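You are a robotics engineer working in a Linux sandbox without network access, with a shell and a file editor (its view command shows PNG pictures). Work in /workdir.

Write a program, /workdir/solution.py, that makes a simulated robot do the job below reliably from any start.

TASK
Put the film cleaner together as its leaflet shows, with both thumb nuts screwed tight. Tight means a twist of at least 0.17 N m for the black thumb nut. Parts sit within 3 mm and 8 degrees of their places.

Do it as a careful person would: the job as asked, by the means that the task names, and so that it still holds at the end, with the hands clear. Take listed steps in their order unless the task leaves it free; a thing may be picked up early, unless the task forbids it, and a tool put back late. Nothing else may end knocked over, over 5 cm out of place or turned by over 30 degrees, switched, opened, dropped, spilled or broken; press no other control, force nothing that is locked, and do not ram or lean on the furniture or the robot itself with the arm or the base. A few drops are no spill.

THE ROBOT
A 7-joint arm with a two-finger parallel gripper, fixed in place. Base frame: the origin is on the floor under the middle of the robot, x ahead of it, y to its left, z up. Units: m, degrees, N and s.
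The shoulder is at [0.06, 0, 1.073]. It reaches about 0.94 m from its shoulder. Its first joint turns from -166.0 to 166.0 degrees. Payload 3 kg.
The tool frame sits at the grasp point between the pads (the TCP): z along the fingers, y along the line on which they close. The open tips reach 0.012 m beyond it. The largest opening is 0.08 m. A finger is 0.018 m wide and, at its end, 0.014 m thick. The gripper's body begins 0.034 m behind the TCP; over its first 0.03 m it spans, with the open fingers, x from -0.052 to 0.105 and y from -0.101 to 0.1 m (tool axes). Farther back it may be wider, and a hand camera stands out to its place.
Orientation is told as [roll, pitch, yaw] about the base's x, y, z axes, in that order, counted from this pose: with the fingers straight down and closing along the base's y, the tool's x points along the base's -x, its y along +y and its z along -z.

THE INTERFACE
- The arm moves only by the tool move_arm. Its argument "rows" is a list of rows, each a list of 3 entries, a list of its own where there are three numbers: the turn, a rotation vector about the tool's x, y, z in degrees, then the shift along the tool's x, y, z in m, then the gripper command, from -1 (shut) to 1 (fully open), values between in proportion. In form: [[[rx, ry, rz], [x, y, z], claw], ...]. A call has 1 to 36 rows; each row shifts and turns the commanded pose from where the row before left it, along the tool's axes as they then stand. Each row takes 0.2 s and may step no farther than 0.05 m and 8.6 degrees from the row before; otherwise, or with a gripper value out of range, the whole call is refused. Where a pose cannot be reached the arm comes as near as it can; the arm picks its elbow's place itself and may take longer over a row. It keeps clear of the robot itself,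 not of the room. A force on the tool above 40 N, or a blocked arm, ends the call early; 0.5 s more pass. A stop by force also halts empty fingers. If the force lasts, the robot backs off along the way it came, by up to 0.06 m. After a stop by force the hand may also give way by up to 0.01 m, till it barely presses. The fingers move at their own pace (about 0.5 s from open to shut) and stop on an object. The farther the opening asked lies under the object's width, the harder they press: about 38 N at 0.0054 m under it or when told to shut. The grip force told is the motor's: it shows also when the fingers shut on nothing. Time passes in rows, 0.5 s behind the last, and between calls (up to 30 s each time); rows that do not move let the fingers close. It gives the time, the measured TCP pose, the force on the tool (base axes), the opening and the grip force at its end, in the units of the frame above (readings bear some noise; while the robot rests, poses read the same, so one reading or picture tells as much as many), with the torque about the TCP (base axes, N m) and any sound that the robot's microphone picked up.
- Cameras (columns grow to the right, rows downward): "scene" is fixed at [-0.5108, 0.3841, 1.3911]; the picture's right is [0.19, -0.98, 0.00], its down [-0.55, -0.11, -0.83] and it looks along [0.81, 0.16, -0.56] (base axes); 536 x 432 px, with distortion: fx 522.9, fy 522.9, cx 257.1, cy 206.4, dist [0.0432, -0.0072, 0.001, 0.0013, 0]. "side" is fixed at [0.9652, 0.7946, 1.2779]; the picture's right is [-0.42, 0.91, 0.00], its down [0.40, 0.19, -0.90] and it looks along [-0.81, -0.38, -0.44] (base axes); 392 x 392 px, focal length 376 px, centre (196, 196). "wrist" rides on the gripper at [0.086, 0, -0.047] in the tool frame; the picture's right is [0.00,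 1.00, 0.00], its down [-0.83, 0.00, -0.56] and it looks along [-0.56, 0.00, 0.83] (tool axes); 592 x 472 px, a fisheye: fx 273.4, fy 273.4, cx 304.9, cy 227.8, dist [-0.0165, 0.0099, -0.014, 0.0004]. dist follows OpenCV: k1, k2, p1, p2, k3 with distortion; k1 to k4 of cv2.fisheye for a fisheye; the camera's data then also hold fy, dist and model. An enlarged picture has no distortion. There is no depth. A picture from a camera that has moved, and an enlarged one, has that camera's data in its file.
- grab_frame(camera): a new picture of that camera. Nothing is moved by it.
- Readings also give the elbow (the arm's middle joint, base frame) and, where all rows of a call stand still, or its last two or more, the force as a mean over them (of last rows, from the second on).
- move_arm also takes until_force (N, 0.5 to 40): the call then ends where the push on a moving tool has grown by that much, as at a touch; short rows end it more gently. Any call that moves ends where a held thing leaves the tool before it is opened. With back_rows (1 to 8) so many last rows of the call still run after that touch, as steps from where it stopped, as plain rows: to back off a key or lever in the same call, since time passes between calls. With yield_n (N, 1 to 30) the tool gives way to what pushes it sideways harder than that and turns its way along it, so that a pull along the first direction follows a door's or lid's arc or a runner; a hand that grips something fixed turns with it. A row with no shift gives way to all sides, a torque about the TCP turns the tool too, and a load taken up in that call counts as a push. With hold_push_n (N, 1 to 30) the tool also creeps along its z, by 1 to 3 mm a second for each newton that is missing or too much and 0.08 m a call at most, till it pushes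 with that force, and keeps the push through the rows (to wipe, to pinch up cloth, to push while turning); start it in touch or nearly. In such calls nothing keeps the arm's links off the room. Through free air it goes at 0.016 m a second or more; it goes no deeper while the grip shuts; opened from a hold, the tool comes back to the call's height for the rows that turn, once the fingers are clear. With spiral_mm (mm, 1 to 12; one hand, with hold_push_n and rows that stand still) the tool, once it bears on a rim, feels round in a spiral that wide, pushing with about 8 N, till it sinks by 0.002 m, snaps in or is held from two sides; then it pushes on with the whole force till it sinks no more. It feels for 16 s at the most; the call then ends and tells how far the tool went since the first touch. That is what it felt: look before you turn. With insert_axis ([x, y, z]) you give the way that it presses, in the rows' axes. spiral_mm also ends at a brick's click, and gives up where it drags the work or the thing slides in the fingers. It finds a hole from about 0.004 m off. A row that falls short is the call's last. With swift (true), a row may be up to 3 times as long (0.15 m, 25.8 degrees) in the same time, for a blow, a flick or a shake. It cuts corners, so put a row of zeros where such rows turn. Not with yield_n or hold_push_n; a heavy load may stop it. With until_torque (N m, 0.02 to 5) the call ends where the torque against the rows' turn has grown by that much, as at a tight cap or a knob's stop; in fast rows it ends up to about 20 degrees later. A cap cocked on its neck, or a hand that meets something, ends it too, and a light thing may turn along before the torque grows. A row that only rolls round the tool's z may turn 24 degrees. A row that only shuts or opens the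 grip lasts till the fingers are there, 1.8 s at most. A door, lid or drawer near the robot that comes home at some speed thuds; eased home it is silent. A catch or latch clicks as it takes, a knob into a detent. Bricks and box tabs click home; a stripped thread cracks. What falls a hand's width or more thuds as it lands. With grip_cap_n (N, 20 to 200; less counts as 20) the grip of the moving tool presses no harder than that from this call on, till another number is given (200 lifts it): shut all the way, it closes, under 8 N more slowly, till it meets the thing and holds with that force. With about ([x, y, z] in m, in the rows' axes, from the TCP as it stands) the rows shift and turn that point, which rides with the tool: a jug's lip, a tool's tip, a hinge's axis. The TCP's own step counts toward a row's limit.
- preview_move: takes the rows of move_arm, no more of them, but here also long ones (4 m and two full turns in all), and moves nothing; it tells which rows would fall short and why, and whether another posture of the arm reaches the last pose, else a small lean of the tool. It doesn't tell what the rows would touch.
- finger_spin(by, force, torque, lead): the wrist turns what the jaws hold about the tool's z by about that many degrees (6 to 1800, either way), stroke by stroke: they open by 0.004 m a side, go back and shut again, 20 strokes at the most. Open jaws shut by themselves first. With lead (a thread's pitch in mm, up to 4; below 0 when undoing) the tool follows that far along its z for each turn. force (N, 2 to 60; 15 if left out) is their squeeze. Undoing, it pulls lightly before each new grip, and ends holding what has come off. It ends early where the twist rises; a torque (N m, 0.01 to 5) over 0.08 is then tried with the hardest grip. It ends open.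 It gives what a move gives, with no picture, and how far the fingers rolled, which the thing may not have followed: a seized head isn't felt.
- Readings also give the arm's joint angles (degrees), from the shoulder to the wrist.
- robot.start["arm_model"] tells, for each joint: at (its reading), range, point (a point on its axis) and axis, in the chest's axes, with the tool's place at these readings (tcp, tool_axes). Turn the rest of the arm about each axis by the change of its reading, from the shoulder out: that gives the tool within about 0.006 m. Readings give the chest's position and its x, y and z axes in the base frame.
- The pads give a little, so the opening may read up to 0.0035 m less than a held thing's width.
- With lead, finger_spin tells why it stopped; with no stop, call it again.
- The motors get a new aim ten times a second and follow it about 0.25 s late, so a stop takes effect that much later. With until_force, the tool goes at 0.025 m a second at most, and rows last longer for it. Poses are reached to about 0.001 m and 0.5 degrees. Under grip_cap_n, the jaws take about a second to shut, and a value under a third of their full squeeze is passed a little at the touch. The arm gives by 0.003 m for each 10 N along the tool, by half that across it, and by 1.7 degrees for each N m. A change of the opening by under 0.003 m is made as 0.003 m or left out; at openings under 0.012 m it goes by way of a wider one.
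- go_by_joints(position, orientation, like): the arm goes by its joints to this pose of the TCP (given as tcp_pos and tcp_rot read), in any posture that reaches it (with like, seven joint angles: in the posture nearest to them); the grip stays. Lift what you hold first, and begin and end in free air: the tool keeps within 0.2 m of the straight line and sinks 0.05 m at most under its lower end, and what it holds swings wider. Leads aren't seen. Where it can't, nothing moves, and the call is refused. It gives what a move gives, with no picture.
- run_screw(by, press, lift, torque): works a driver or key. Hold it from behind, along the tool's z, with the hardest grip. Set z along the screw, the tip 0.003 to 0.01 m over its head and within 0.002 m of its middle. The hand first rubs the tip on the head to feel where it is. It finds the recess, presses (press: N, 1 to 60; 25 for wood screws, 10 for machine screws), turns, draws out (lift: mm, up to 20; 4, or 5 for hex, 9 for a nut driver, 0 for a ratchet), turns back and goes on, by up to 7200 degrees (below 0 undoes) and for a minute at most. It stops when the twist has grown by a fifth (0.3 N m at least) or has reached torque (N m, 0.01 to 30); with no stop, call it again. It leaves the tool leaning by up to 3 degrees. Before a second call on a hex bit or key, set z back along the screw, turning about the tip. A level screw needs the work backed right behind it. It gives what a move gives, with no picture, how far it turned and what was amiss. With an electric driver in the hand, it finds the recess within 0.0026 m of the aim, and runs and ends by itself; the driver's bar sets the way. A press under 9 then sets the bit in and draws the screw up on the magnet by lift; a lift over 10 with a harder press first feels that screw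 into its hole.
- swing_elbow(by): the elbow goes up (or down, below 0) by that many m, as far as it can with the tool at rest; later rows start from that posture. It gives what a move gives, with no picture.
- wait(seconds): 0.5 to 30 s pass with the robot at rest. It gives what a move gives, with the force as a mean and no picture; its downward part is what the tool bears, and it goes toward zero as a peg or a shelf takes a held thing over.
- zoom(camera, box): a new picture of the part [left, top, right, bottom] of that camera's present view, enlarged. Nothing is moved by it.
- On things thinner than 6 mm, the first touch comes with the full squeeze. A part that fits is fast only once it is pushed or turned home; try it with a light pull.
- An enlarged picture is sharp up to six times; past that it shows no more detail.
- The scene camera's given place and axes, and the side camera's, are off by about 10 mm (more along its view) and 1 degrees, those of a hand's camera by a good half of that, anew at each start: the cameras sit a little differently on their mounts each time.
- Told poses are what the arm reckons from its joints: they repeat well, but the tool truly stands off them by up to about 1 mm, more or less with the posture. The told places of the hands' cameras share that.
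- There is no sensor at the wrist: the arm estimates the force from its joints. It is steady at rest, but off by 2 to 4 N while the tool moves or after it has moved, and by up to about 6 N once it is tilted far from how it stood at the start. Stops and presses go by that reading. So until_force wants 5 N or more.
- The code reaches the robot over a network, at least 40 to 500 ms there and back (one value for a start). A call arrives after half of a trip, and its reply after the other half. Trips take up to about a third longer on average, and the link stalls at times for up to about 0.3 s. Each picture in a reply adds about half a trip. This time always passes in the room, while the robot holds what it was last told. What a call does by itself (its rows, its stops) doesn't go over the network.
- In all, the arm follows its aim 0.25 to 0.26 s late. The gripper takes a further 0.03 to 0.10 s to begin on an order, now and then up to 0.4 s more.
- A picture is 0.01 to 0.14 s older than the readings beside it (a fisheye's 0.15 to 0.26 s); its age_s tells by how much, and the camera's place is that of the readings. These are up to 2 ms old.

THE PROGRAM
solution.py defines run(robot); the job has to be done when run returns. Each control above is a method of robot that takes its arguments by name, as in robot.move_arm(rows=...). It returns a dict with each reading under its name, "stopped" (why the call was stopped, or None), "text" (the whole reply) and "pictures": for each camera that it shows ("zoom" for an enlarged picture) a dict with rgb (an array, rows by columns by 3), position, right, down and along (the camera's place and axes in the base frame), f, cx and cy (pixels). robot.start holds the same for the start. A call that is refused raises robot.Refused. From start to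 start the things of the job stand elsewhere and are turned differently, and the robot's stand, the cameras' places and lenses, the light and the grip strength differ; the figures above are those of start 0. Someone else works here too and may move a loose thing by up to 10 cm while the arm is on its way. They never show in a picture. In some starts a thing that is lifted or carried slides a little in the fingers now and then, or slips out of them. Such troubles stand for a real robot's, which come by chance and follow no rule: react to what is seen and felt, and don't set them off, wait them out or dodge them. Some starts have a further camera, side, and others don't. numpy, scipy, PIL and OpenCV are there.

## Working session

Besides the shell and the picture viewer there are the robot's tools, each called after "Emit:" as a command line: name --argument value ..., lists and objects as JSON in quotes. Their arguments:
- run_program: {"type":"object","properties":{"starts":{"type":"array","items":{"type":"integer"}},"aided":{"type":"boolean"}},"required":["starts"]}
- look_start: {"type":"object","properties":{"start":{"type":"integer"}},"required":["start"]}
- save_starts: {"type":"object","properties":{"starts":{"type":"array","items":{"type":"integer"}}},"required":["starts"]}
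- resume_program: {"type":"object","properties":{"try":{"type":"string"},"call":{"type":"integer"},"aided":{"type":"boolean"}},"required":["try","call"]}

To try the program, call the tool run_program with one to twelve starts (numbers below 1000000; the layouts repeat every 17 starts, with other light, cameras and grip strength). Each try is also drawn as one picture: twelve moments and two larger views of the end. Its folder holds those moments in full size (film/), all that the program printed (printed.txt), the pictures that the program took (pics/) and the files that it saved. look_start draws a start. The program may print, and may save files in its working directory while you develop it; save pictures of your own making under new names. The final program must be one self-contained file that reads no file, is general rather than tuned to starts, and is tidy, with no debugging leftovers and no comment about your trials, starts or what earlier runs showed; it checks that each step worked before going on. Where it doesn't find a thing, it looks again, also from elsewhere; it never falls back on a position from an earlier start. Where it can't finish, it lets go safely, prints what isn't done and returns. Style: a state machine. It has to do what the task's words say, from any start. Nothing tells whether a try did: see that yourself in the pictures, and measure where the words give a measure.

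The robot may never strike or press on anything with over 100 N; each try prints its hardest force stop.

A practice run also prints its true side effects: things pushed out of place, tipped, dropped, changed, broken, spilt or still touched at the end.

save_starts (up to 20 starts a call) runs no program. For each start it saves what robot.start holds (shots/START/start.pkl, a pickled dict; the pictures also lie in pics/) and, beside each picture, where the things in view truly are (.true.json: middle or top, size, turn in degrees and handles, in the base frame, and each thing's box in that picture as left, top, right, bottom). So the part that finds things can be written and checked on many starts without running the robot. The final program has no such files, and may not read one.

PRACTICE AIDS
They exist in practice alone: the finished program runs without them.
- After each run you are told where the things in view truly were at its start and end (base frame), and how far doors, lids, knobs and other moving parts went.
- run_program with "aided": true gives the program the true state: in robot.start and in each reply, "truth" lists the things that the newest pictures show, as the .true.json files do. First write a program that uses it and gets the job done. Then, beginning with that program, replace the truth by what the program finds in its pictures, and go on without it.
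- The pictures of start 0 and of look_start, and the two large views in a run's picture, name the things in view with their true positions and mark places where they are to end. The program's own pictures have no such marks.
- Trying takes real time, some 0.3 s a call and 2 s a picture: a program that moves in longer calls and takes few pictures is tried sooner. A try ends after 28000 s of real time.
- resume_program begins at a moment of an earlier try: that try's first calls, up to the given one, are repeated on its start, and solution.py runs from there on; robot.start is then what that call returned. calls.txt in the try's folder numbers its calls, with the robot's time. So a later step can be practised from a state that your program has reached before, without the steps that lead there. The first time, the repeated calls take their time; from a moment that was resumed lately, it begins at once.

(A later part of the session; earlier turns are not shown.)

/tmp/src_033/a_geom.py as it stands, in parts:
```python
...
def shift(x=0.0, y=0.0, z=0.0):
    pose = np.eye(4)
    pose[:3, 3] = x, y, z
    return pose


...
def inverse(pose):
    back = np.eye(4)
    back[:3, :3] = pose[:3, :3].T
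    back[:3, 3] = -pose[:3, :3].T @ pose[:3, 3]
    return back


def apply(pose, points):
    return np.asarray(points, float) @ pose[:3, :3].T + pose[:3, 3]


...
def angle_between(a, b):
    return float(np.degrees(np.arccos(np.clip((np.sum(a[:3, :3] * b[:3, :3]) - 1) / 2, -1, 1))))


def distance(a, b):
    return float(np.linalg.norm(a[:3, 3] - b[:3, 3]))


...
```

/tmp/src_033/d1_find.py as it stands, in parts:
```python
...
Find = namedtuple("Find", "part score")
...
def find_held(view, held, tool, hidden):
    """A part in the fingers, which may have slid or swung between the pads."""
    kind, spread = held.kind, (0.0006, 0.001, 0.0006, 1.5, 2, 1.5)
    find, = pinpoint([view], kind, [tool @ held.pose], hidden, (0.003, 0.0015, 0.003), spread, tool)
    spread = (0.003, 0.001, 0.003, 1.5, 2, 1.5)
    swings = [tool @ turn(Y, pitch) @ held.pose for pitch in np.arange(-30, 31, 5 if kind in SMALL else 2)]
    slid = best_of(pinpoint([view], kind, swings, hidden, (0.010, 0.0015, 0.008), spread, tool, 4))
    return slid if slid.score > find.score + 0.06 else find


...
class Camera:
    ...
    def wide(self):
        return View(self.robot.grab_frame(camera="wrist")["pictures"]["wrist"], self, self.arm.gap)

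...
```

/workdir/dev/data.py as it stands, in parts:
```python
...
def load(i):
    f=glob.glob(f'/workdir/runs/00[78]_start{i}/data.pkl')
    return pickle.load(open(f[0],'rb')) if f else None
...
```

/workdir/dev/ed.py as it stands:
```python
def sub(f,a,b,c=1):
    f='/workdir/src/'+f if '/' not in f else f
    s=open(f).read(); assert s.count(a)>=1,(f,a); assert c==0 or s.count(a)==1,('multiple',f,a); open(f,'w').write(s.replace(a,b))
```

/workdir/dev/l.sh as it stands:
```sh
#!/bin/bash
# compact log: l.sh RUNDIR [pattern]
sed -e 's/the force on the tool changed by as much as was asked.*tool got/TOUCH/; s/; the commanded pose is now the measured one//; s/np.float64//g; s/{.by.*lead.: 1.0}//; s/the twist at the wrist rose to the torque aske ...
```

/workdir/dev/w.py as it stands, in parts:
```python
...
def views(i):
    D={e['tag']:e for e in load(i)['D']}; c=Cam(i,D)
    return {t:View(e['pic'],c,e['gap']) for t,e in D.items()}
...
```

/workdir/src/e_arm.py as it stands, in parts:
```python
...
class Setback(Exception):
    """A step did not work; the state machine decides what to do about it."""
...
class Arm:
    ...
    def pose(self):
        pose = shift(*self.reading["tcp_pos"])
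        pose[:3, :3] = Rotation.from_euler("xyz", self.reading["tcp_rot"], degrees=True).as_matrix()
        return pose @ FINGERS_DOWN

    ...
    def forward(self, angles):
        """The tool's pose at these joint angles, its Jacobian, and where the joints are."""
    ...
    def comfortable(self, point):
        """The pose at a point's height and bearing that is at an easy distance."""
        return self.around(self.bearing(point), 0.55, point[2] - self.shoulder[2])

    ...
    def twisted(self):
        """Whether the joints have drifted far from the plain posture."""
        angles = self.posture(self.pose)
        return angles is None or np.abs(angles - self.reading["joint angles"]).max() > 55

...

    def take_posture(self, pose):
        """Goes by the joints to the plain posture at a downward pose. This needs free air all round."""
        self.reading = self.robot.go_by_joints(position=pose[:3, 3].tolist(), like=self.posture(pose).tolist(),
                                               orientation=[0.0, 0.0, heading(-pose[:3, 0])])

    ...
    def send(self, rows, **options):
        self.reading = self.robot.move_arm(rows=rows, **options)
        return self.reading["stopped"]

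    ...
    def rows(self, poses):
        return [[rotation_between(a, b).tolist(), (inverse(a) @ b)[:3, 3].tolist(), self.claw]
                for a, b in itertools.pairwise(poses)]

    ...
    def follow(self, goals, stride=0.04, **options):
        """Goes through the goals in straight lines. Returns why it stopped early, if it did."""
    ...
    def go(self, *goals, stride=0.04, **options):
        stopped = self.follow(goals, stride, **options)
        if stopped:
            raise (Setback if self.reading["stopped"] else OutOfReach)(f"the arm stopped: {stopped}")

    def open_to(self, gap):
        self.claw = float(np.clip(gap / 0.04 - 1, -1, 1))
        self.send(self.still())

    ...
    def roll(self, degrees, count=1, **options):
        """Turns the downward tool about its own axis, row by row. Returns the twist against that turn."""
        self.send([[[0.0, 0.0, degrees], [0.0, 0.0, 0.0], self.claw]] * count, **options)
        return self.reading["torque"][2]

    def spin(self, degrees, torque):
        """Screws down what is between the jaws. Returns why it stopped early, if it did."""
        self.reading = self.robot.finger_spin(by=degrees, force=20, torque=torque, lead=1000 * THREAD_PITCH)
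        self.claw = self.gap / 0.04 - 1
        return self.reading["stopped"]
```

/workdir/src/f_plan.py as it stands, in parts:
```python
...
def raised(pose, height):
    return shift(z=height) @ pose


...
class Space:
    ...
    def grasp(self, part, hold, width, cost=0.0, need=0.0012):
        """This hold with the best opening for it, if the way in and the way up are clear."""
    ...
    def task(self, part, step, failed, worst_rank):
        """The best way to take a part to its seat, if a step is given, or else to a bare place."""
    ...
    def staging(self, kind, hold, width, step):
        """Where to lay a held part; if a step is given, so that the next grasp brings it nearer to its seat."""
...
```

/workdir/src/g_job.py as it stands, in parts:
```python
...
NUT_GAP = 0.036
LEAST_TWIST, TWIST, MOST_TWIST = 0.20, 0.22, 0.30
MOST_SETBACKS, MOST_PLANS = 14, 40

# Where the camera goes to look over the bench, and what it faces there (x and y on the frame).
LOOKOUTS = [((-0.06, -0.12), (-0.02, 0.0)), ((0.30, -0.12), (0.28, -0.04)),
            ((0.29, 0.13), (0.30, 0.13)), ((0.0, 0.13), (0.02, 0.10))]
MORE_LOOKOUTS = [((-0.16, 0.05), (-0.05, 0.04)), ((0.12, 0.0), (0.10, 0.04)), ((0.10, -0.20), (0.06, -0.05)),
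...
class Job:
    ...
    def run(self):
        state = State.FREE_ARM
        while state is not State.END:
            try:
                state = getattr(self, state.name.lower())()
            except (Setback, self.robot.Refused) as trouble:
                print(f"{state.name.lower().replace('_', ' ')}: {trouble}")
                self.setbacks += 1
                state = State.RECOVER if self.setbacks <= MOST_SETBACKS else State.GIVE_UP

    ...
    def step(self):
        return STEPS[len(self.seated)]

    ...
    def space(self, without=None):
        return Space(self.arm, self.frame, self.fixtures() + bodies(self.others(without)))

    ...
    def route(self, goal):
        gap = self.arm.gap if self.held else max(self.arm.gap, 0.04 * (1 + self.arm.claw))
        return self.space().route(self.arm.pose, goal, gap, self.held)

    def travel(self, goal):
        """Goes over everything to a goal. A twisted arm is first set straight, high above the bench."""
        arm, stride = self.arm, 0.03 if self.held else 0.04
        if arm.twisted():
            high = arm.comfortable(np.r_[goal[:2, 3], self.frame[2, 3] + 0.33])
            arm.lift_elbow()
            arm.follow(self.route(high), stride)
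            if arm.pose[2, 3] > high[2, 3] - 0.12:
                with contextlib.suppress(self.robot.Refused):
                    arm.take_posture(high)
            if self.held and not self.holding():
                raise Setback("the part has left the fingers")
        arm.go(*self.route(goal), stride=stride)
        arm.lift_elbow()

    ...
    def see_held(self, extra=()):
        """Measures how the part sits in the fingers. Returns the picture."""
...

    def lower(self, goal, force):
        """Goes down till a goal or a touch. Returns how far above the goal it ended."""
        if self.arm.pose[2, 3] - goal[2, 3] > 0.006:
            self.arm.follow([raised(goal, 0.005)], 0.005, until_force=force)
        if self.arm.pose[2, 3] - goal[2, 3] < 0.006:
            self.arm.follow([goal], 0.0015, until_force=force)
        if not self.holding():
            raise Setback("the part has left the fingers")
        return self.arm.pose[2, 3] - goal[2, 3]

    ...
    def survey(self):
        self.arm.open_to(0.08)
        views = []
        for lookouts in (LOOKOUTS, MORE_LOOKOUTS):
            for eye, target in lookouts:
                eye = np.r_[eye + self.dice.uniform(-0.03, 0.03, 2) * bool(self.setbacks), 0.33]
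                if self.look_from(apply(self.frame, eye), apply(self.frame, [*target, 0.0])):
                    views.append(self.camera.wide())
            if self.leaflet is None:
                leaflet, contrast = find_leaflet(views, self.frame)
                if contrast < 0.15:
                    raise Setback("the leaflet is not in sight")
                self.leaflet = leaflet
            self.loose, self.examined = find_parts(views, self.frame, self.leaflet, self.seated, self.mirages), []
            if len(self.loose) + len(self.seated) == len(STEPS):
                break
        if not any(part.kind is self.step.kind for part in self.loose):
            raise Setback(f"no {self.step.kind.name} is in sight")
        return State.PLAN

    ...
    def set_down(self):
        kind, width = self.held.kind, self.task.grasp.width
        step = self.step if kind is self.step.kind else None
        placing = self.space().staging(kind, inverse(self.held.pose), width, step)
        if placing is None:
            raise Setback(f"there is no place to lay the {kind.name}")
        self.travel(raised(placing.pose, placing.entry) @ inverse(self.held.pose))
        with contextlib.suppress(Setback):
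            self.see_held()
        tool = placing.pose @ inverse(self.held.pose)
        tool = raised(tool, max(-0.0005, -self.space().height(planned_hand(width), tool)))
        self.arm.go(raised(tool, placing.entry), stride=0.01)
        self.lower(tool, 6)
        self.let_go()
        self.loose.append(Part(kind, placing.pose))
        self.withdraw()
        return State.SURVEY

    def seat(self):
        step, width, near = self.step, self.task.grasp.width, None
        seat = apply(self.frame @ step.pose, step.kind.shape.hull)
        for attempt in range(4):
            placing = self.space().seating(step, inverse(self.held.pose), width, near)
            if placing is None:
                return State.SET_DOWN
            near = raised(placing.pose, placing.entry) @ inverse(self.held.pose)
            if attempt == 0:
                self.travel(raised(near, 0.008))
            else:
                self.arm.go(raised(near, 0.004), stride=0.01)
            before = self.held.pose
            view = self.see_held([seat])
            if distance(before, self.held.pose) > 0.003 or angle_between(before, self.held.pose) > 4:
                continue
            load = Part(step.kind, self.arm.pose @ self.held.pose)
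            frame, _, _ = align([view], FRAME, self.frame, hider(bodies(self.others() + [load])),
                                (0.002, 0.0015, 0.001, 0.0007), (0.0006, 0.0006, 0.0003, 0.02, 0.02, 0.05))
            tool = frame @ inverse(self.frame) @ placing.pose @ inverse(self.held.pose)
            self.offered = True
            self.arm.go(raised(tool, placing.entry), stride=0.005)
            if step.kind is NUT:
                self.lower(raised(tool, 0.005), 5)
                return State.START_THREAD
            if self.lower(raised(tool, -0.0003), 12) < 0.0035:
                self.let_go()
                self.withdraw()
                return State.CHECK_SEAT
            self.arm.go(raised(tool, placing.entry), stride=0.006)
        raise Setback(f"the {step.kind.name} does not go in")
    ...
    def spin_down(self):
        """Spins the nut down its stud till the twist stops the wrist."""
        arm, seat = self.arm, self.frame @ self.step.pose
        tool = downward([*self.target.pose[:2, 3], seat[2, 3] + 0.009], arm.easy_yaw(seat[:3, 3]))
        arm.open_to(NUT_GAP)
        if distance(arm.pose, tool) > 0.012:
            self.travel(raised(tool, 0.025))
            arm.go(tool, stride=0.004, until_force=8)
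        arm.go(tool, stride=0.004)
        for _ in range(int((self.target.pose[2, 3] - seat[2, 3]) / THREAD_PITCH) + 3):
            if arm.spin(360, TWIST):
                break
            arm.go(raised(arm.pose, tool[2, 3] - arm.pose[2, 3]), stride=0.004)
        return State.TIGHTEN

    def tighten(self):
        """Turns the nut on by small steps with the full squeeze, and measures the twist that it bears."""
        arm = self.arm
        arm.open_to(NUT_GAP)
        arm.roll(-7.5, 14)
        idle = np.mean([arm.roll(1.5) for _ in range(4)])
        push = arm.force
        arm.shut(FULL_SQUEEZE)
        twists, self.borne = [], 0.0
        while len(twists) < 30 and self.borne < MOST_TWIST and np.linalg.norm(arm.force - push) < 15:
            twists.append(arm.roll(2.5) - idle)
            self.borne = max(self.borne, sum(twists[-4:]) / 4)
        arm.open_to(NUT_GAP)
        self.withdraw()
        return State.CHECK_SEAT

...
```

```bash
cd /workdir; for r in 114 119 118 3; do echo == $r; bash dev/l.sh runs/034_start$r 'finger_spin|force|borne|seat black' 220 | head -24; done
```

```text
== 114
[279 592] > move_arm {'grip_cap_n': 200} stopped in row 1: the force on the tool passed its limit at 41 N (the readings are from after the stop) F [0.5, 0.2, -0.5] gap 0.0282 tcp [ -14.3 -125.3 14.2]
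[349 731] > move_arm {'until_force': 5} stopped in row 5: TOUCH F [0.8, 1.2, -0.9] gap 0.0215 tcp [-88.6 -0.7 159.7]
[356 776] > finger_spin 360.0 F [-0.5, -0.4, -1.1] gap 0.0359 tcp [-87.9 -1.6 152.3]
[358 805] > finger_spin 360.0 F [0.5, -1.3, -1.2] gap 0.035 tcp [-88.2 -1.5 153.8]
[360 834] > finger_spin 360.0 F [-0.4, -1.7, -1.2] gap 0.035 tcp [-88.5 -1.2 153.2]
[362 864] > finger_spin 360.0 F [1.8, -1.3, 0.1] gap 0.035 tcp [-88.0 -1.4 153.1]
[364 893] > finger_spin 360.0 F [1.3, -1.0, -1.8] gap 0.0348 tcp [-88.3 -1.5 154.0]
[366 920] > finger_spin TWIST 235.0 F [1.3, 0.1, -1.6] gap 0.0351 tcp [-88.3 -1.4 152.7]
[383 943] borne 0.32 [ 4.0 2.0 11.0 8.0 -9.0 23.0 31.0 38.0 31.0 53.0]
[392 960] seat black 0.98 off [-0.1 -0.2 -0.2] askew 0.3 ERR [-0.0 0.9 0.1] dyaw 5.8 ttilt 0
[421 1024] > move_arm {'until_force': 5} stopped in row 5: TOUCH F [0.1, -0.8, -0.7] gap 0.0215 tcp [ 86.9 -0.4 161.0]
[428 1068] > finger_spin 360.0 F [-0.6, -0.5, -0.5] gap 0.0348 tcp [ 87.9 -1.1 152.8]
[430 1097] > finger_spin 360.0 F [1.3, 0.0, -1.0] gap 0.0348 tcp [ 88.0 -1.6 153.4]
[432 1126] > finger_spin 360.0 F [-0.2, 0.3, -1.0] gap 0.0348 tcp [ 87.7 -1.1 153.2]
[434 1155] > finger_spin 360.0 F [0.0, -1.7, -0.6] gap 0.035 tcp [ 87.6 -0.9 153.3]
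[436 1184] > finger_spin 360.0 F [0.2, -1.4, -2.0] gap 0.0348 tcp [ 87.4 -1.0 153.2]
[438 1212] > finger_spin TWIST 234.0 F [-0.3, -0.8, -2.0] gap 0.0348 tcp [ 87.7 -0.9 153.5]
[457 1237] borne 0.35 [ 3.0 13.0 12.0 5.0 -1.0 5.0 19.0 33.0 26.0 32.0 59.0 55.0]
[464 1248] seat black 0.63 off [-2.4 -0.6 -0.7] askew 0.5 ERR [-2.3 0.3 -0.4] dyaw 9.9 ttilt 0
== 119
[394 712] > move_arm {'until_force': 6} stopped in row 5: TOUCH F [-0.7, 1.2, 1.5] gap 0.0163 tcp [ -24.7 -133.1 32.6]
[507 901] > move_arm {'until_force': 5} stopped in row 3: TOUCH F [-0.9, -0.1, 3.3] gap 0.0218 tcp [-87.5 0.5 160.8]
[514 937] > finger_spin the force on the tool passed its limit at 40 N (the readings are from after the stop) 330.0 F [-0.2, -0.7, 0.5] gap 0.0365 tcp [-87.3 0.9 150.3]
[516 941] > move_arm {} stopped in row 14: the force on the tool passed its limit at 40 N (the readings are from after the stop) F [-0.6, -0.1, 2.7] gap 0.0365 tcp [-86.3 -2.4 150.4]
[521 945] > move_arm {'grip_cap_n': 200} stopped in row 1: the force on the tool passed its limit at 44 N (the readings are from after the stop) F [-1.7, -0.2, 1.3] gap 0.0221 tcp [-90.1 -1.0 150.3]
[550 970] borne 0.11 [-11.0 -6.0 -1.0 -4.0 -8.0 -3.0 -5.0 3.0 6.0 3.0 4.0 -3.0 -5.0 0.0 11.0 1.0 0.0 4.0 -11.0 -6.0 1.0 3.0 -2.0 0.0 13.0 -3.0 10.0 0.0 -6.0]
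[556 978] seat black 0.96 off [-0.1 -0.0 4.6] askew 0.2 ERR [-1.2 -1.1 0.0] dyaw 0.6 ttilt 0
[561 1016] > finger_spin 360.0 F [-0.7, -0.3, 1.2] gap 0.0374 tcp [-87.8 1.3 153.6]
[563 1046] > finger_spin 360.0 F [-0.1, 1.6, 0.9] gap 0.0374 tcp [-87.7 1.4 153.5]
[565 1076] > finger_spin 360.0 F [0.0, -0.2, 1.9] gap 0.0374 tcp [-87.8 1.2 152.9]
[567 1107] > finger_spin 360.0 F [-1.1, 0.3, 0.1] gap 0.0371 tcp [-87.6 1.2 154.0]
[569 1133] > finger_spin TWIST 195.0 F [0.3, -0.7, 1.4] gap 0.0368 tcp [-87.8 1.1 154.0]
[590 1154] borne 0.32 [ 9.0 2.0 -9.0 -5.0 -1.0 -9.0 3.0 14.0 13.0 17.0 28.0 28.0 33.0 36.0]
[599 1171] seat black 0.99 off [ 0.1 -0.4 0.1] askew 0.3 ERR [-0.9 -1.5 0.5] dyaw 1.9 ttilt 0
[656 1284] > move_arm {'until_force': 6} stopped in row 5: TOUCH F [-1.5, -0.7, 1.4] gap 0.023 tcp [ -29.4 -130.2 16.0]
[684 1325] > move_arm {'until_force': 15} stopped in row 6: the held thing left the tool F [0.8, -1.1, 0.1] gap 0.0 tcp [ -30.0 -131.2 39.6]
[715 1382] > move_arm {'until_force': 5} stopped in row 4: TOUCH F [-0.6, 1.3, 0.9] gap 0.0224 tcp [ 87.2 1.2 161.3]
[722 1424] > finger_spin 360.0 F [-0.8, -0.8, 0.5] gap 0.0374 tcp [ 88.3 0.5 152.5]
[724 1454] > finger_spin 360.0 F [0.3, 0.1, 2.7] gap 0.0374 tcp [ 88.5 0.4 152.6]
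[726 1484] > finger_spin 360.0 F [-0.8, 0.0, 1.7] gap 0.0378 tcp [ 88.2 0.3 153.6]
[728 1514] > finger_spin 360.0 F [0.7, 0.2, 0.9] gap 0.0378 tcp [ 88.2 0.4 153.2]
[730 1545] > finger_spin 360.0 F [-0.5, -0.2, 1.9] gap 0.0374 tcp [ 88.4 0.7 154.3]
[731 1579] > finger_spin TWIST 246.0 F [-1.2, -0.4, 1.7] gap 0.0365 tcp [ 88.4 0.3 153.5]
[750 1598] borne 0.36 [-9.0 -3.0 0.0 -9.0 -7.0 -1.0 7.0 11.0 15.0 31.0 41.0 38.0]
== 118
[319 550] > move_arm {'until_force': 5} stopped in row 5: TOUCH F [-0.3, 1.3, 0.3] gap 0.023 tcp [-87.8 -0.0 159.7]
[326 591] > finger_spin 360.0 F [0.9, -0.3, -0.4] gap 0.0358 tcp [-87.9 0.2 152.3]
[328 620] > finger_spin 360.0 F [-1.2, -1.5, -1.5] gap 0.0368 tcp [-88.4 0.4 153.7]
[330 649] > finger_spin 360.0 F [0.1, 0.5, 0.2] gap 0.0358 tcp [-88.0 0.3 153.9]
[332 678] > finger_spin 360.0 F [-0.6, -0.6, -0.9] gap 0.0348 tcp [-88.1 0.2 153.4]
[334 707] > finger_spin 360.0 F [0.5, -0.5, -1.7] gap 0.0348 tcp [-88.0 0.2 153.6]
[336 733] > finger_spin TWIST 209.0 F [0.5, 1.8, -0.8] gap 0.0348 tcp [-88.1 0.3 154.2]
[353 751] borne 0.31 [-20.0 -21.0 -7.0 -16.0 -21.0 -1.0 22.0 2.0 16.0 18.0]
[361 768] seat black 0.99 off [ 0.1 -0.3 0.4] askew 0.6 ERR [-0.2 -0.6 1.0] dyaw -0.9 ttilt 0
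[390 819] > move_arm {'until_force': 5} stopped in row 5: TOUCH F [-0.6, 1.1, 0.4] gap 0.0228 tcp [ 88.4 0.8 160.4]
[397 834] > finger_spin the force on the tool passed its limit at 40 N (the readings are from after the stop) 0.0 F [-2.0, -1.3, -1.2] gap 0.0236 tcp [ 88.5 -0.0 152.4]
[438 873] borne 0.15 [-22.0 -14.0 -22.0 -17.0 -16.0 -7.0 -9.0 -7.0 -11.0 -13.0 -9.0 -13.0 -2.0 -3.0 -3.0 -7.0 -18.0 -9.0 -17.0 -8.0 -8.0 -5.0 -5.0 -9.0 -19.0 -12.0 -4.0 -17.0 -12.0 -14.0 -12.0 -18.0 -12.0
[444 881] seat black 0.96 off [ 0.2 -0.2 5.2] askew 0.3 ERR [-0.0 -1.2 0.8] dyaw -1.9 ttilt 0
[449 919] > finger_spin 360.0 F [-1.7, 0.7, -1.3] gap 0.0348 tcp [ 88.1 1.0 153.8]
[451 948] > finger_spin 360.0 F [-1.5, 0.6, -1.1] gap 0.0348 tcp [ 87.8 1.0 152.7]
[453 977] > finger_spin 360.0 F [-0.8, -0.6, 0.1] gap 0.0348 tcp [ 87.4 1.7 153.3]
[455 1005] > finger_spin 360.0 F [-1.4, 1.2, -0.9] gap 0.0348 tcp [ 88.0 1.1 153.1]
[457 1034] > finger_spin 360.0 F [-0.8, 0.5, -0.8] gap 0.0348 tcp [ 88.1 0.7 153.7]
[459 1058] > finger_spin TWIST 144.0 F [-1.8, -0.5, -1.4] gap 0.0348 tcp [ 87.7 1.2 153.5]
[477 1078] borne 0.31 [-19.0 -2.0 -14.0 -18.0 -25.0 -30.0 -7.0 14.0 22.0 15.0 19.0]
[484 1092] seat black 1.00 off [ 0.1 -0.0 -0.2] askew 0.4 ERR [-0.1 -1.1 0.4] dyaw 1.2 ttilt 0
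== 3
[176 318] > move_arm {'until_force': 6} stopped in row 5: TOUCH F [-2.5, -0.3, 1.9] gap 0.007 tcp [ -95.4 -128.3 16.8]
[357 624] > move_arm {'until_force': 5} stopped in row 4: TOUCH F [-1.9, -1.1, 3.4] gap 0.0226 tcp [-86.7 1.0 163.9]
[358 625] > move_arm {'until_force': 5} stopped in row 3: TOUCH F [-1.6, -1.3, 3.7] gap 0.0226 tcp [-86.7 0.9 163.9]
[366 672] > finger_spin 360.0 F [-1.2, 1.3, -0.1] gap 0.0355 tcp [-87.6 1.3 151.7]
[368 700] > finger_spin 360.0 F [-1.7, -0.1, 1.0] gap 0.0348 tcp [-87.5 0.9 153.6]
[370 729] > finger_spin 360.0 F [-2.1, 0.6, 2.5] gap 0.0348 tcp [-86.7 0.4 154.0]
[372 757] > finger_spin 360.0 F [-2.2, -0.4, 1.4] gap 0.0348 tcp [-87.2 1.2 153.4]
[374 785] > finger_spin 360.0 F [-2.2, -0.2, 1.1] gap 0.0348 tcp [-86.9 1.1 153.6]
[376 811] > finger_spin TWIST 234.0 F [-2.4, 0.0, 0.9] gap 0.0348 tcp [-87.5 1.1 153.9]
[394 829] borne 0.32 [ 9.0 7.0 4.0 1.0 7.0 -8.0 31.0 33.0 37.0 34.0 44.0]
[401 844] seat black 0.98 off [ 0.1 -0.2 -0.3] askew 0.3 ERR [-0.7 -1.3 -0.0] dyaw -11.9 ttilt 0
[457 944] > move_arm {'until_force': 6} stopped in row 5: TOUCH F [-3.8, 2.0, 3.3] gap 0.0226 tcp [ -27.2 -127.9 16.9]
[519 1047] > move_arm {'until_force': 5} stopped in row 4: TOUCH F [-2.4, 1.5, 1.8] gap 0.0215 tcp [ 89.1 -0.1 160.8]
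[526 1073] > finger_spin the force on the tool passed its limit at 40 N (the readings are from after the stop) 140.0 F [-1.6, -2.0, 1.8] gap 0.0237 tcp [ 88.4 1.0 150.8]
[567 1109] borne 0.10 [ -5.0 -5.0 -3.0 -1.0 -4.0 2.0 8.0 8.0 5.0 3.0 0.0 0.0 -3.0 -1.0 -2.0 1.0 -7.0 -4.0 -10.0 -6.0 -6.0 -2.0 0.0 -5.0 4.0 -3.0 0.0 2.0 1.0 -7.0 -7.0 -4.0 3.0
[573 1118] seat black 0.96 off [ 0.1 -0.1 5.0] askew 0.1 ERR [-0.7 -1.2 0.2] dyaw -2.0 ttilt 0
[578 1152] > finger_spin 360.0 F [-2.1, -0.7, 2.8] gap 0.0348 tcp [ 88.8 0.8 154.2]
[580 1180] > finger_spin 360.0 F [-3.0, 1.2, 1.0] gap 0.0348 tcp [ 88.3 1.4 153.3]
[582 1208] > finger_spin 360.0 F [-2.4, -0.6, 1.6] gap 0.0348 tcp [ 88.7 0.9 152.8]
[584 1237] > finger_spin 360.0 F [-1.7, -0.4, 1.5] gap 0.0348 tcp [ 89.0 0.7 154.1]
[586 1265] > finger_spin 360.0 F [0.0, -1.7, 1.3] gap 0.0348 tcp [ 88.6 0.8 153.4]
[588 1278] > finger_spin TWIST 12.0 F [-1.3, -0.6, 1.5] gap 0.0348 tcp [ 88.8 0.8 154.3]
[608 1297] borne 0.31 [14.0 8.0 3.0 2.0 4.0 -5.0 18.0 35.0 30.0 38.0 38.0 35.0 40.0]
[613 1303] seat black 0.99 off [-0.0 -0.1 -0.0] askew 0.1 ERR [-0.7 -1.3 0.2] dyaw -1.7 ttilt 0
```

```bash
cd /workdir && rm -rf /tmp/src_034 && cp -r src /tmp/src_034 && cat > /tmp/e1.py <<'EOF'
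exec(open('dev/ed.py').read())
# (b) hoist
sub('src/e_arm.py', '''    def take_posture(self, pose):''', '''    def hoist(self, level):
        """Raises the tool with the wrist's joints at rest, which works even where these are at their limits."""
        angles = np.array(self.reading["joint angles"], float)
        poses = [self.forward(angles)[0]]
        for _ in range(min(36, int((level - self.pose[2, 3]) / 0.012))):
            angles[:4] += np.degrees(np.linalg.pinv(self.forward(angles)[1][:3, :4], 0.05) @ (0.012 * Z))
            poses.append(self.forward(angles)[0])
        if len(poses) > 1:
            self.send(self.rows(poses))

    def take_posture(self, pose):''')
sub('src/g_job.py', '''            arm.follow(self.route(high), stride)
            if arm.pose''', '''            if arm.follow(self.route(high), stride):
                arm.hoist(high[2, 3])
            if arm.pose''')
# (a)
sub('src/g_job.py', '''                    views.append(self.camera.wide())
            if self.leaflet is None:''', '''                    views.append(self.camera.wide())
            if len(views) < 2:
                raise Setback("there are too few places to look from")
            if self.leaflet is None:''')
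# (f)
sub('src/g_job.py', '''            except (Setback, self.robot.Refused) as trouble:
                print''', '''            except (Setback, self.robot.Refused, ValueError, IndexError) as trouble:
                print''')
# (c)
sub('src/d1_find.py', '''    return slid if slid.score > find.score + 0.06 else find
''', '''    if slid.score < find.score + 0.06:
        return find
    alike = [slid.part.pose @ symmetry for symmetry in kind.symmetries] if kind is NUT else [slid.part.pose]
    return Find(Part(kind, min(alike, key=lambda pose: angle_between(pose, find.part.pose))), slid.score)
''')
sub('src/g_job.py', '''    def lower(self, goal, force):''', '''    def has_slid(self, before):
        return distance(before.pose, self.held.pose) > 0.003 or angle_between(before.pose, self.held.pose) > 4

    def lower(self, goal, force):''')
sub('src/g_job.py', '''        placing = self.space().staging(kind, inverse(self.held.pose), width, step)
        if placing is None:
            raise Setback(f"there is no place to lay the {kind.name}")
        self.travel(raised(placing.pose, placing.entry) @ inverse(self.held.pose))
        with contextlib.suppress(Setback):
            self.see_held()
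        tool =''', '''        for _ in range(3):
            before, placing = self.held, self.space().staging(kind, inverse(self.held.pose), width, step)
            if placing is None:
                raise Setback(f"there is no place to lay the {kind.name}")
            self.travel(raised(placing.pose, placing.entry) @ inverse(self.held.pose))
            with contextlib.suppress(Setback):
                self.see_held()
            if not self.has_slid(before):
                break
        tool =''')
# (e)
sub('src/g_job.py', '''        step, width, near = self.step, self.task.grasp.width, None
        seat = apply(self.frame @ step.pose, step.kind.shape.hull)
        for attempt in range(4):
''', '''        step, width, near = self.step, self.task.grasp.width, None
        seat, nudges = apply(self.frame @ step.pose, step.kind.shape.hull), itertools.cycle(NUDGES)
        for attempt in range(len(NUDGES)):
''')
sub('src/g_job.py', '''            before = self.held.pose
            view = self.see_held([seat])
            if distance(before, self.held.pose) > 0.003 or angle_between(before, self.held.pose) > 4:
                continue
''', '''            before = self.held
            view = self.see_held([seat])
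            if self.has_slid(before):
                continue
''')
sub('src/g_job.py', '''            self.offered = True
            self.arm.go(raised(tool, placing.entry), stride=0.005)
''', '''            tool = shift(*tool[:2, :2] @ next(nudges)) @ tool
            self.offered = True
            self.arm.go(raised(tool, placing.entry), stride=0.005)
''')
sub('src/g_job.py', '''MOST_SETBACKS, MOST_PLANS = 14, 40
''', '''MOST_SETBACKS, MOST_PLANS = 14, 40

# How far aside (along the tool's x and y) a part is offered to its seat at each attempt.
NUDGES = 0.0013 * np.array([(0, 0), (-1, 0), (1, 0), (0, 1), (0, -1), (-2, 0)])
''')
sub('src/g_job.py', "itertools.cycle(NUDGES)", "iter(NUDGES)")
# (d)
sub('src/g_job.py', '''            arm.go(tool, stride=0.004, until_force=8)
        arm.go(tool, stride=0.004)
        for _ in range(int((self.target.pose[2, 3] - seat[2, 3]) / THREAD_PITCH) + 3):
            if arm.spin(360, TWIST):
                break
            arm.go(raised(arm.pose, tool[2, 3] - arm.pose[2, 3]), stride=0.004)
        return''', '''            arm.go(raised(tool, 0.004), stride=0.004, until_force=8)
        arm.go(raised(tool, 0.004), stride=0.004)
        for _ in range(int((self.target.pose[2, 3] - seat[2, 3]) / THREAD_PITCH) + 3):
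            arm.go(raised(arm.pose, tool[2, 3] - arm.pose[2, 3]), stride=0.004)
            stopped = arm.spin(360, TWIST)
            if stopped:
                arm.open_to(NUT_GAP)
            if stopped and "twist" in stopped:
                break
        return''')
sub('src/g_job.py', '''        arm = self.arm
        arm.open_to(NUT_GAP)
        arm.roll(-7.5, 14)
''', '''        arm = self.arm
        arm.open_to(NUT_GAP)
        arm.roll(-7.5, 14)
''')
EOF
python3 /tmp/e1.py && python3 dev/lint.py; grep -rhoE "finger_spin \{[^}]*\} [^0-9]*" runs/*/log.txt | sed 's/{.*}//' | sort | uniq -c
```

```text
once: ['final_check', 'find_frame', 'grip', 'check_seat', 'plan', 'spin_down', 'survey', 'free_arm', 'give_up', 'set_down', 'recover', 'start_thread', 'examine', 'approach']
outline {'_eye'}
attrs set()
blank []
    448 finger_spin  None None 
      3 finger_spin  the force on the tool passed its limit at 
    122 finger_spin  the twist at the wrist rose to the torque asked for None 
```

```bash
cd /workdir && cat > /tmp/e2.py <<'EOF'
exec(open('dev/ed.py').read())
sub('src/g_job.py', '''            if stopped:
                arm.open_to(NUT_GAP)
            if stopped and "twist" in stopped:
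                break
''', '''            if stopped and "twist" in stopped:
                break
            if stopped:
                arm.open_to(NUT_GAP)
''')
EOF
python3 /tmp/e2.py; tail -3 runs/034_start115/calls.txt | cut -c1-200
cat > dev/x_hoist.py <<'EOF'
exec(open('/workdir/dev/hook.py').read())
def run(robot):
    st=robot.start
    if 'arm_model' not in st:
        s0=pickle.load(open('/workdir/shots/115/start.pkl','rb'))
        class R: start=s0
        arm=Arm(R); arm.robot=robot; arm.reading=st
    else: arm=Arm(robot)
    def show(*t): print(*t,np.array(arm.reading['joint angles']),np.array(arm.reading['elbow'])*1000,np.array(arm.reading['tcp_pos'])*1000,arm.reading['tcp_rot'],arm.force,arm.reading.get('stopped'))
    show('start'); print(arm.forward(np.array(arm.reading['joint angles']))[0][:3,3]*1000)
    arm.hoist(1.07); show('hoisted')
    high=arm.comfortable(np.r_[0.4,0.29,1.07])
    arm.take_posture(high); show('posture'); print(arm.twisted())
EOF
cp dev/x_hoist.py solution.py; ls shots | tr '\n' ' '
```

```text
496 965.3 s swing_elbow
497 966.1 s move_arm
498 966.9 s move_arm
0 1 10 100 101 102 103 104 105 106 107 108 109 11 110 111 112 113 114 115 116 117 118 119 12 13 14 15 16 2 3 4 5 6 7 8 9 
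```

Emit:
resume_program --try "034_start115" --call 498

```text
start 115: the program crashed; ended at 968 s after 1 calls; force stops 0; side effects: none; picture: runs/035_start115/film.png
truly, at the start (base frame, m): white adhesive roll middle [0.495, 0.207, 0.753], turned -166.0 degrees; blue tacky roll middle [0.44, 0.436, 0.755], turned 179.0 degrees; blue tacky roll middle [0.561, 0.481, 0.751], turned 137.0 degrees; white adhesive roll middle [0.74, 0.178, 0.756], turned -113.0 degrees; red pressure block middle [0.892, 0.226, 0.752], turned 95.0 degrees; red pressure block middle [0.567, 0.015, 0.752], turned 18.0 degrees; yellow bridge middle [0.494, 0.448, 0.744], turned -42.0 degrees; black thumb nut middle [0.6, 0.32, 0.747], turned 122.0 degrees; black thumb nut middle [0.511, 0.039, 0.747], turned -167.0 degrees
truly, at the end (base frame, m): white adhesive roll middle [0.466, 0.325, 0.77], turned -45.0 degrees; blue tacky roll middle [0.468, 0.324, 0.794], turned 135.0 degrees; blue tacky roll middle [0.467, 0.324, 0.816], turned -45.0 degrees; white adhesive roll middle [0.466, 0.326, 0.84], turned -45.0 degrees; red pressure block middle [0.511, 0.281, 0.856], turned 135.0 degrees; red pressure block middle [0.423, 0.368, 0.856], turned 135.0 degrees; yellow bridge middle [0.467, 0.325, 0.873], turned -45.0 degrees; black thumb nut middle [0.352, 0.253, 0.751], turned 30.0 degrees; black thumb nut middle [0.405, 0.387, 0.885], turned -137.0 degrees; green driver card middle [0.318, 0.49, 0.766], turned -45.0 degrees; purple blade fuse middle [0.245, 0.436, 0.755], turned -45.0 degrees; purple blade fuse middle [0.27, 0.46, 0.755], turned -45.0 degrees; purple blade fuse middle [0.221, 0.412, 0.755], turned -45.0 degrees; green driver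 card middle [0.342, 0.514, 0.766], turned -45.0 degrees; purple blade fuse middle [0.197, 0.388, 0.755], turned -45.0 degrees; blue pattern card middle [0.366, 0.538, 0.766], turned -45.0 degrees
start [  18.0   12.3   27.1  122.4  164.4  -32.6 -156.2] [ 181.0   79.0 1366.0] [403.9 286.7 941.9] [0.3, -15.0, 32.2] [0.2 0.5 0.2] None
[352.6 478.5 746.1]
hoisted [  18.3   10.9   27.2  122.6  163.3  -32.9 -156.0] [ 174.1   77.0 1368.9] [406.3 286.1 951.7] [-0.9, -16.2, 33.4] [1.6 0.6 0.0] None
Traceback (most recent call last):
  File "solution.py", line 13, in run
    arm.take_posture(high); show('posture'); print(arm.twisted())
    ~~~~~~~~~~~~~~~~^^^^^^
  File "/workdir/src/e_arm.py", line 136, in take_posture
    self.reading = self.robot.go_by_joints(position=pose[:3, 3].tolist(), like=self.posture(pose).tolist(),
                                                                               ^^^^^^^^^^^^^^^^^^^^^^^^^
AttributeError: 'NoneType' object has no attribute 'tolist'
```

```bash
cd /workdir && sed -i "s/if 'arm_model' not in st:/if True:/" dev/x_hoist.py && cp dev/x_hoist.py solution.py
```

```text
(no output)
```

Emit:
resume_program --try "034_start115" --call 498

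```text
start 115: the program ran to its end; ended at 974 s after 2 calls; force stops 0; side effects: none; picture: runs/036_start115/film.png
truly, at the start (base frame, m): white adhesive roll middle [0.495, 0.207, 0.753], turned -166.0 degrees; blue tacky roll middle [0.44, 0.436, 0.755], turned 179.0 degrees; blue tacky roll middle [0.561, 0.481, 0.751], turned 137.0 degrees; white adhesive roll middle [0.74, 0.178, 0.756], turned -113.0 degrees; red pressure block middle [0.892, 0.226, 0.752], turned 95.0 degrees; red pressure block middle [0.567, 0.015, 0.752], turned 18.0 degrees; yellow bridge middle [0.494, 0.448, 0.744], turned -42.0 degrees; black thumb nut middle [0.6, 0.32, 0.747], turned 122.0 degrees; black thumb nut middle [0.511, 0.039, 0.747], turned -167.0 degrees
truly, at the end (base frame, m): white adhesive roll middle [0.466, 0.325, 0.77], turned -45.0 degrees; blue tacky roll middle [0.468, 0.324, 0.794], turned 135.0 degrees; blue tacky roll middle [0.467, 0.324, 0.816], turned -45.0 degrees; white adhesive roll middle [0.466, 0.326, 0.84], turned -45.0 degrees; red pressure block middle [0.511, 0.281, 0.856], turned 135.0 degrees; red pressure block middle [0.423, 0.368, 0.856], turned 135.0 degrees; yellow bridge middle [0.467, 0.325, 0.873], turned -45.0 degrees; black thumb nut middle [0.352, 0.253, 0.751], turned 30.0 degrees; black thumb nut middle [0.405, 0.387, 0.885], turned -137.0 degrees; green driver card middle [0.342, 0.514, 0.766], turned -45.0 degrees; green driver card middle [0.318, 0.49, 0.766], turned -45.0 degrees; blue pattern card middle [0.366, 0.538, 0.766], turned -45.0 degrees; green driver card middle [0.39, 0.562, 0.766], turned -45.0 degrees; green driver card middle [0.414, 0.586, 0.766], turned -45.0 degrees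; film cleaner leaflet middle [0.756, 0.479, 0.873], turned -45.0 degrees; purple blade fuse middle [0.27, 0.46, 0.755], turned -45.0 degrees
start [  18.0   12.3   27.1  122.4  164.4  -32.6 -156.2] [ 181.0   79.0 1366.0] [403.9 286.7 941.9] [0.3, -15.0, 32.2] [0.2 0.5 0.2] None
[404.6 286.6 942.2]
hoisted [  18.6   -6.8   28.3  125.9  163.8  -32.9 -155.6] [  81.1   48.0 1394.9] [ 401.8  286.2 1060.6] [-6.5, -29.9, 36.4] [ 0.6 -0.9 -0.9] None
posture [ 27.2   0.5  13.3 118.1  -0.1  61.3 -45.1] [ 125.0   55.0 1388.1] [ 478.4  357.3 1069.4] [-0.1, -0.1, 85.6] [0.1 1.6 1.1] None
False
```

```bash
cd /workdir && cp dev/wrapper.py solution.py
```

```text
(no output)
```

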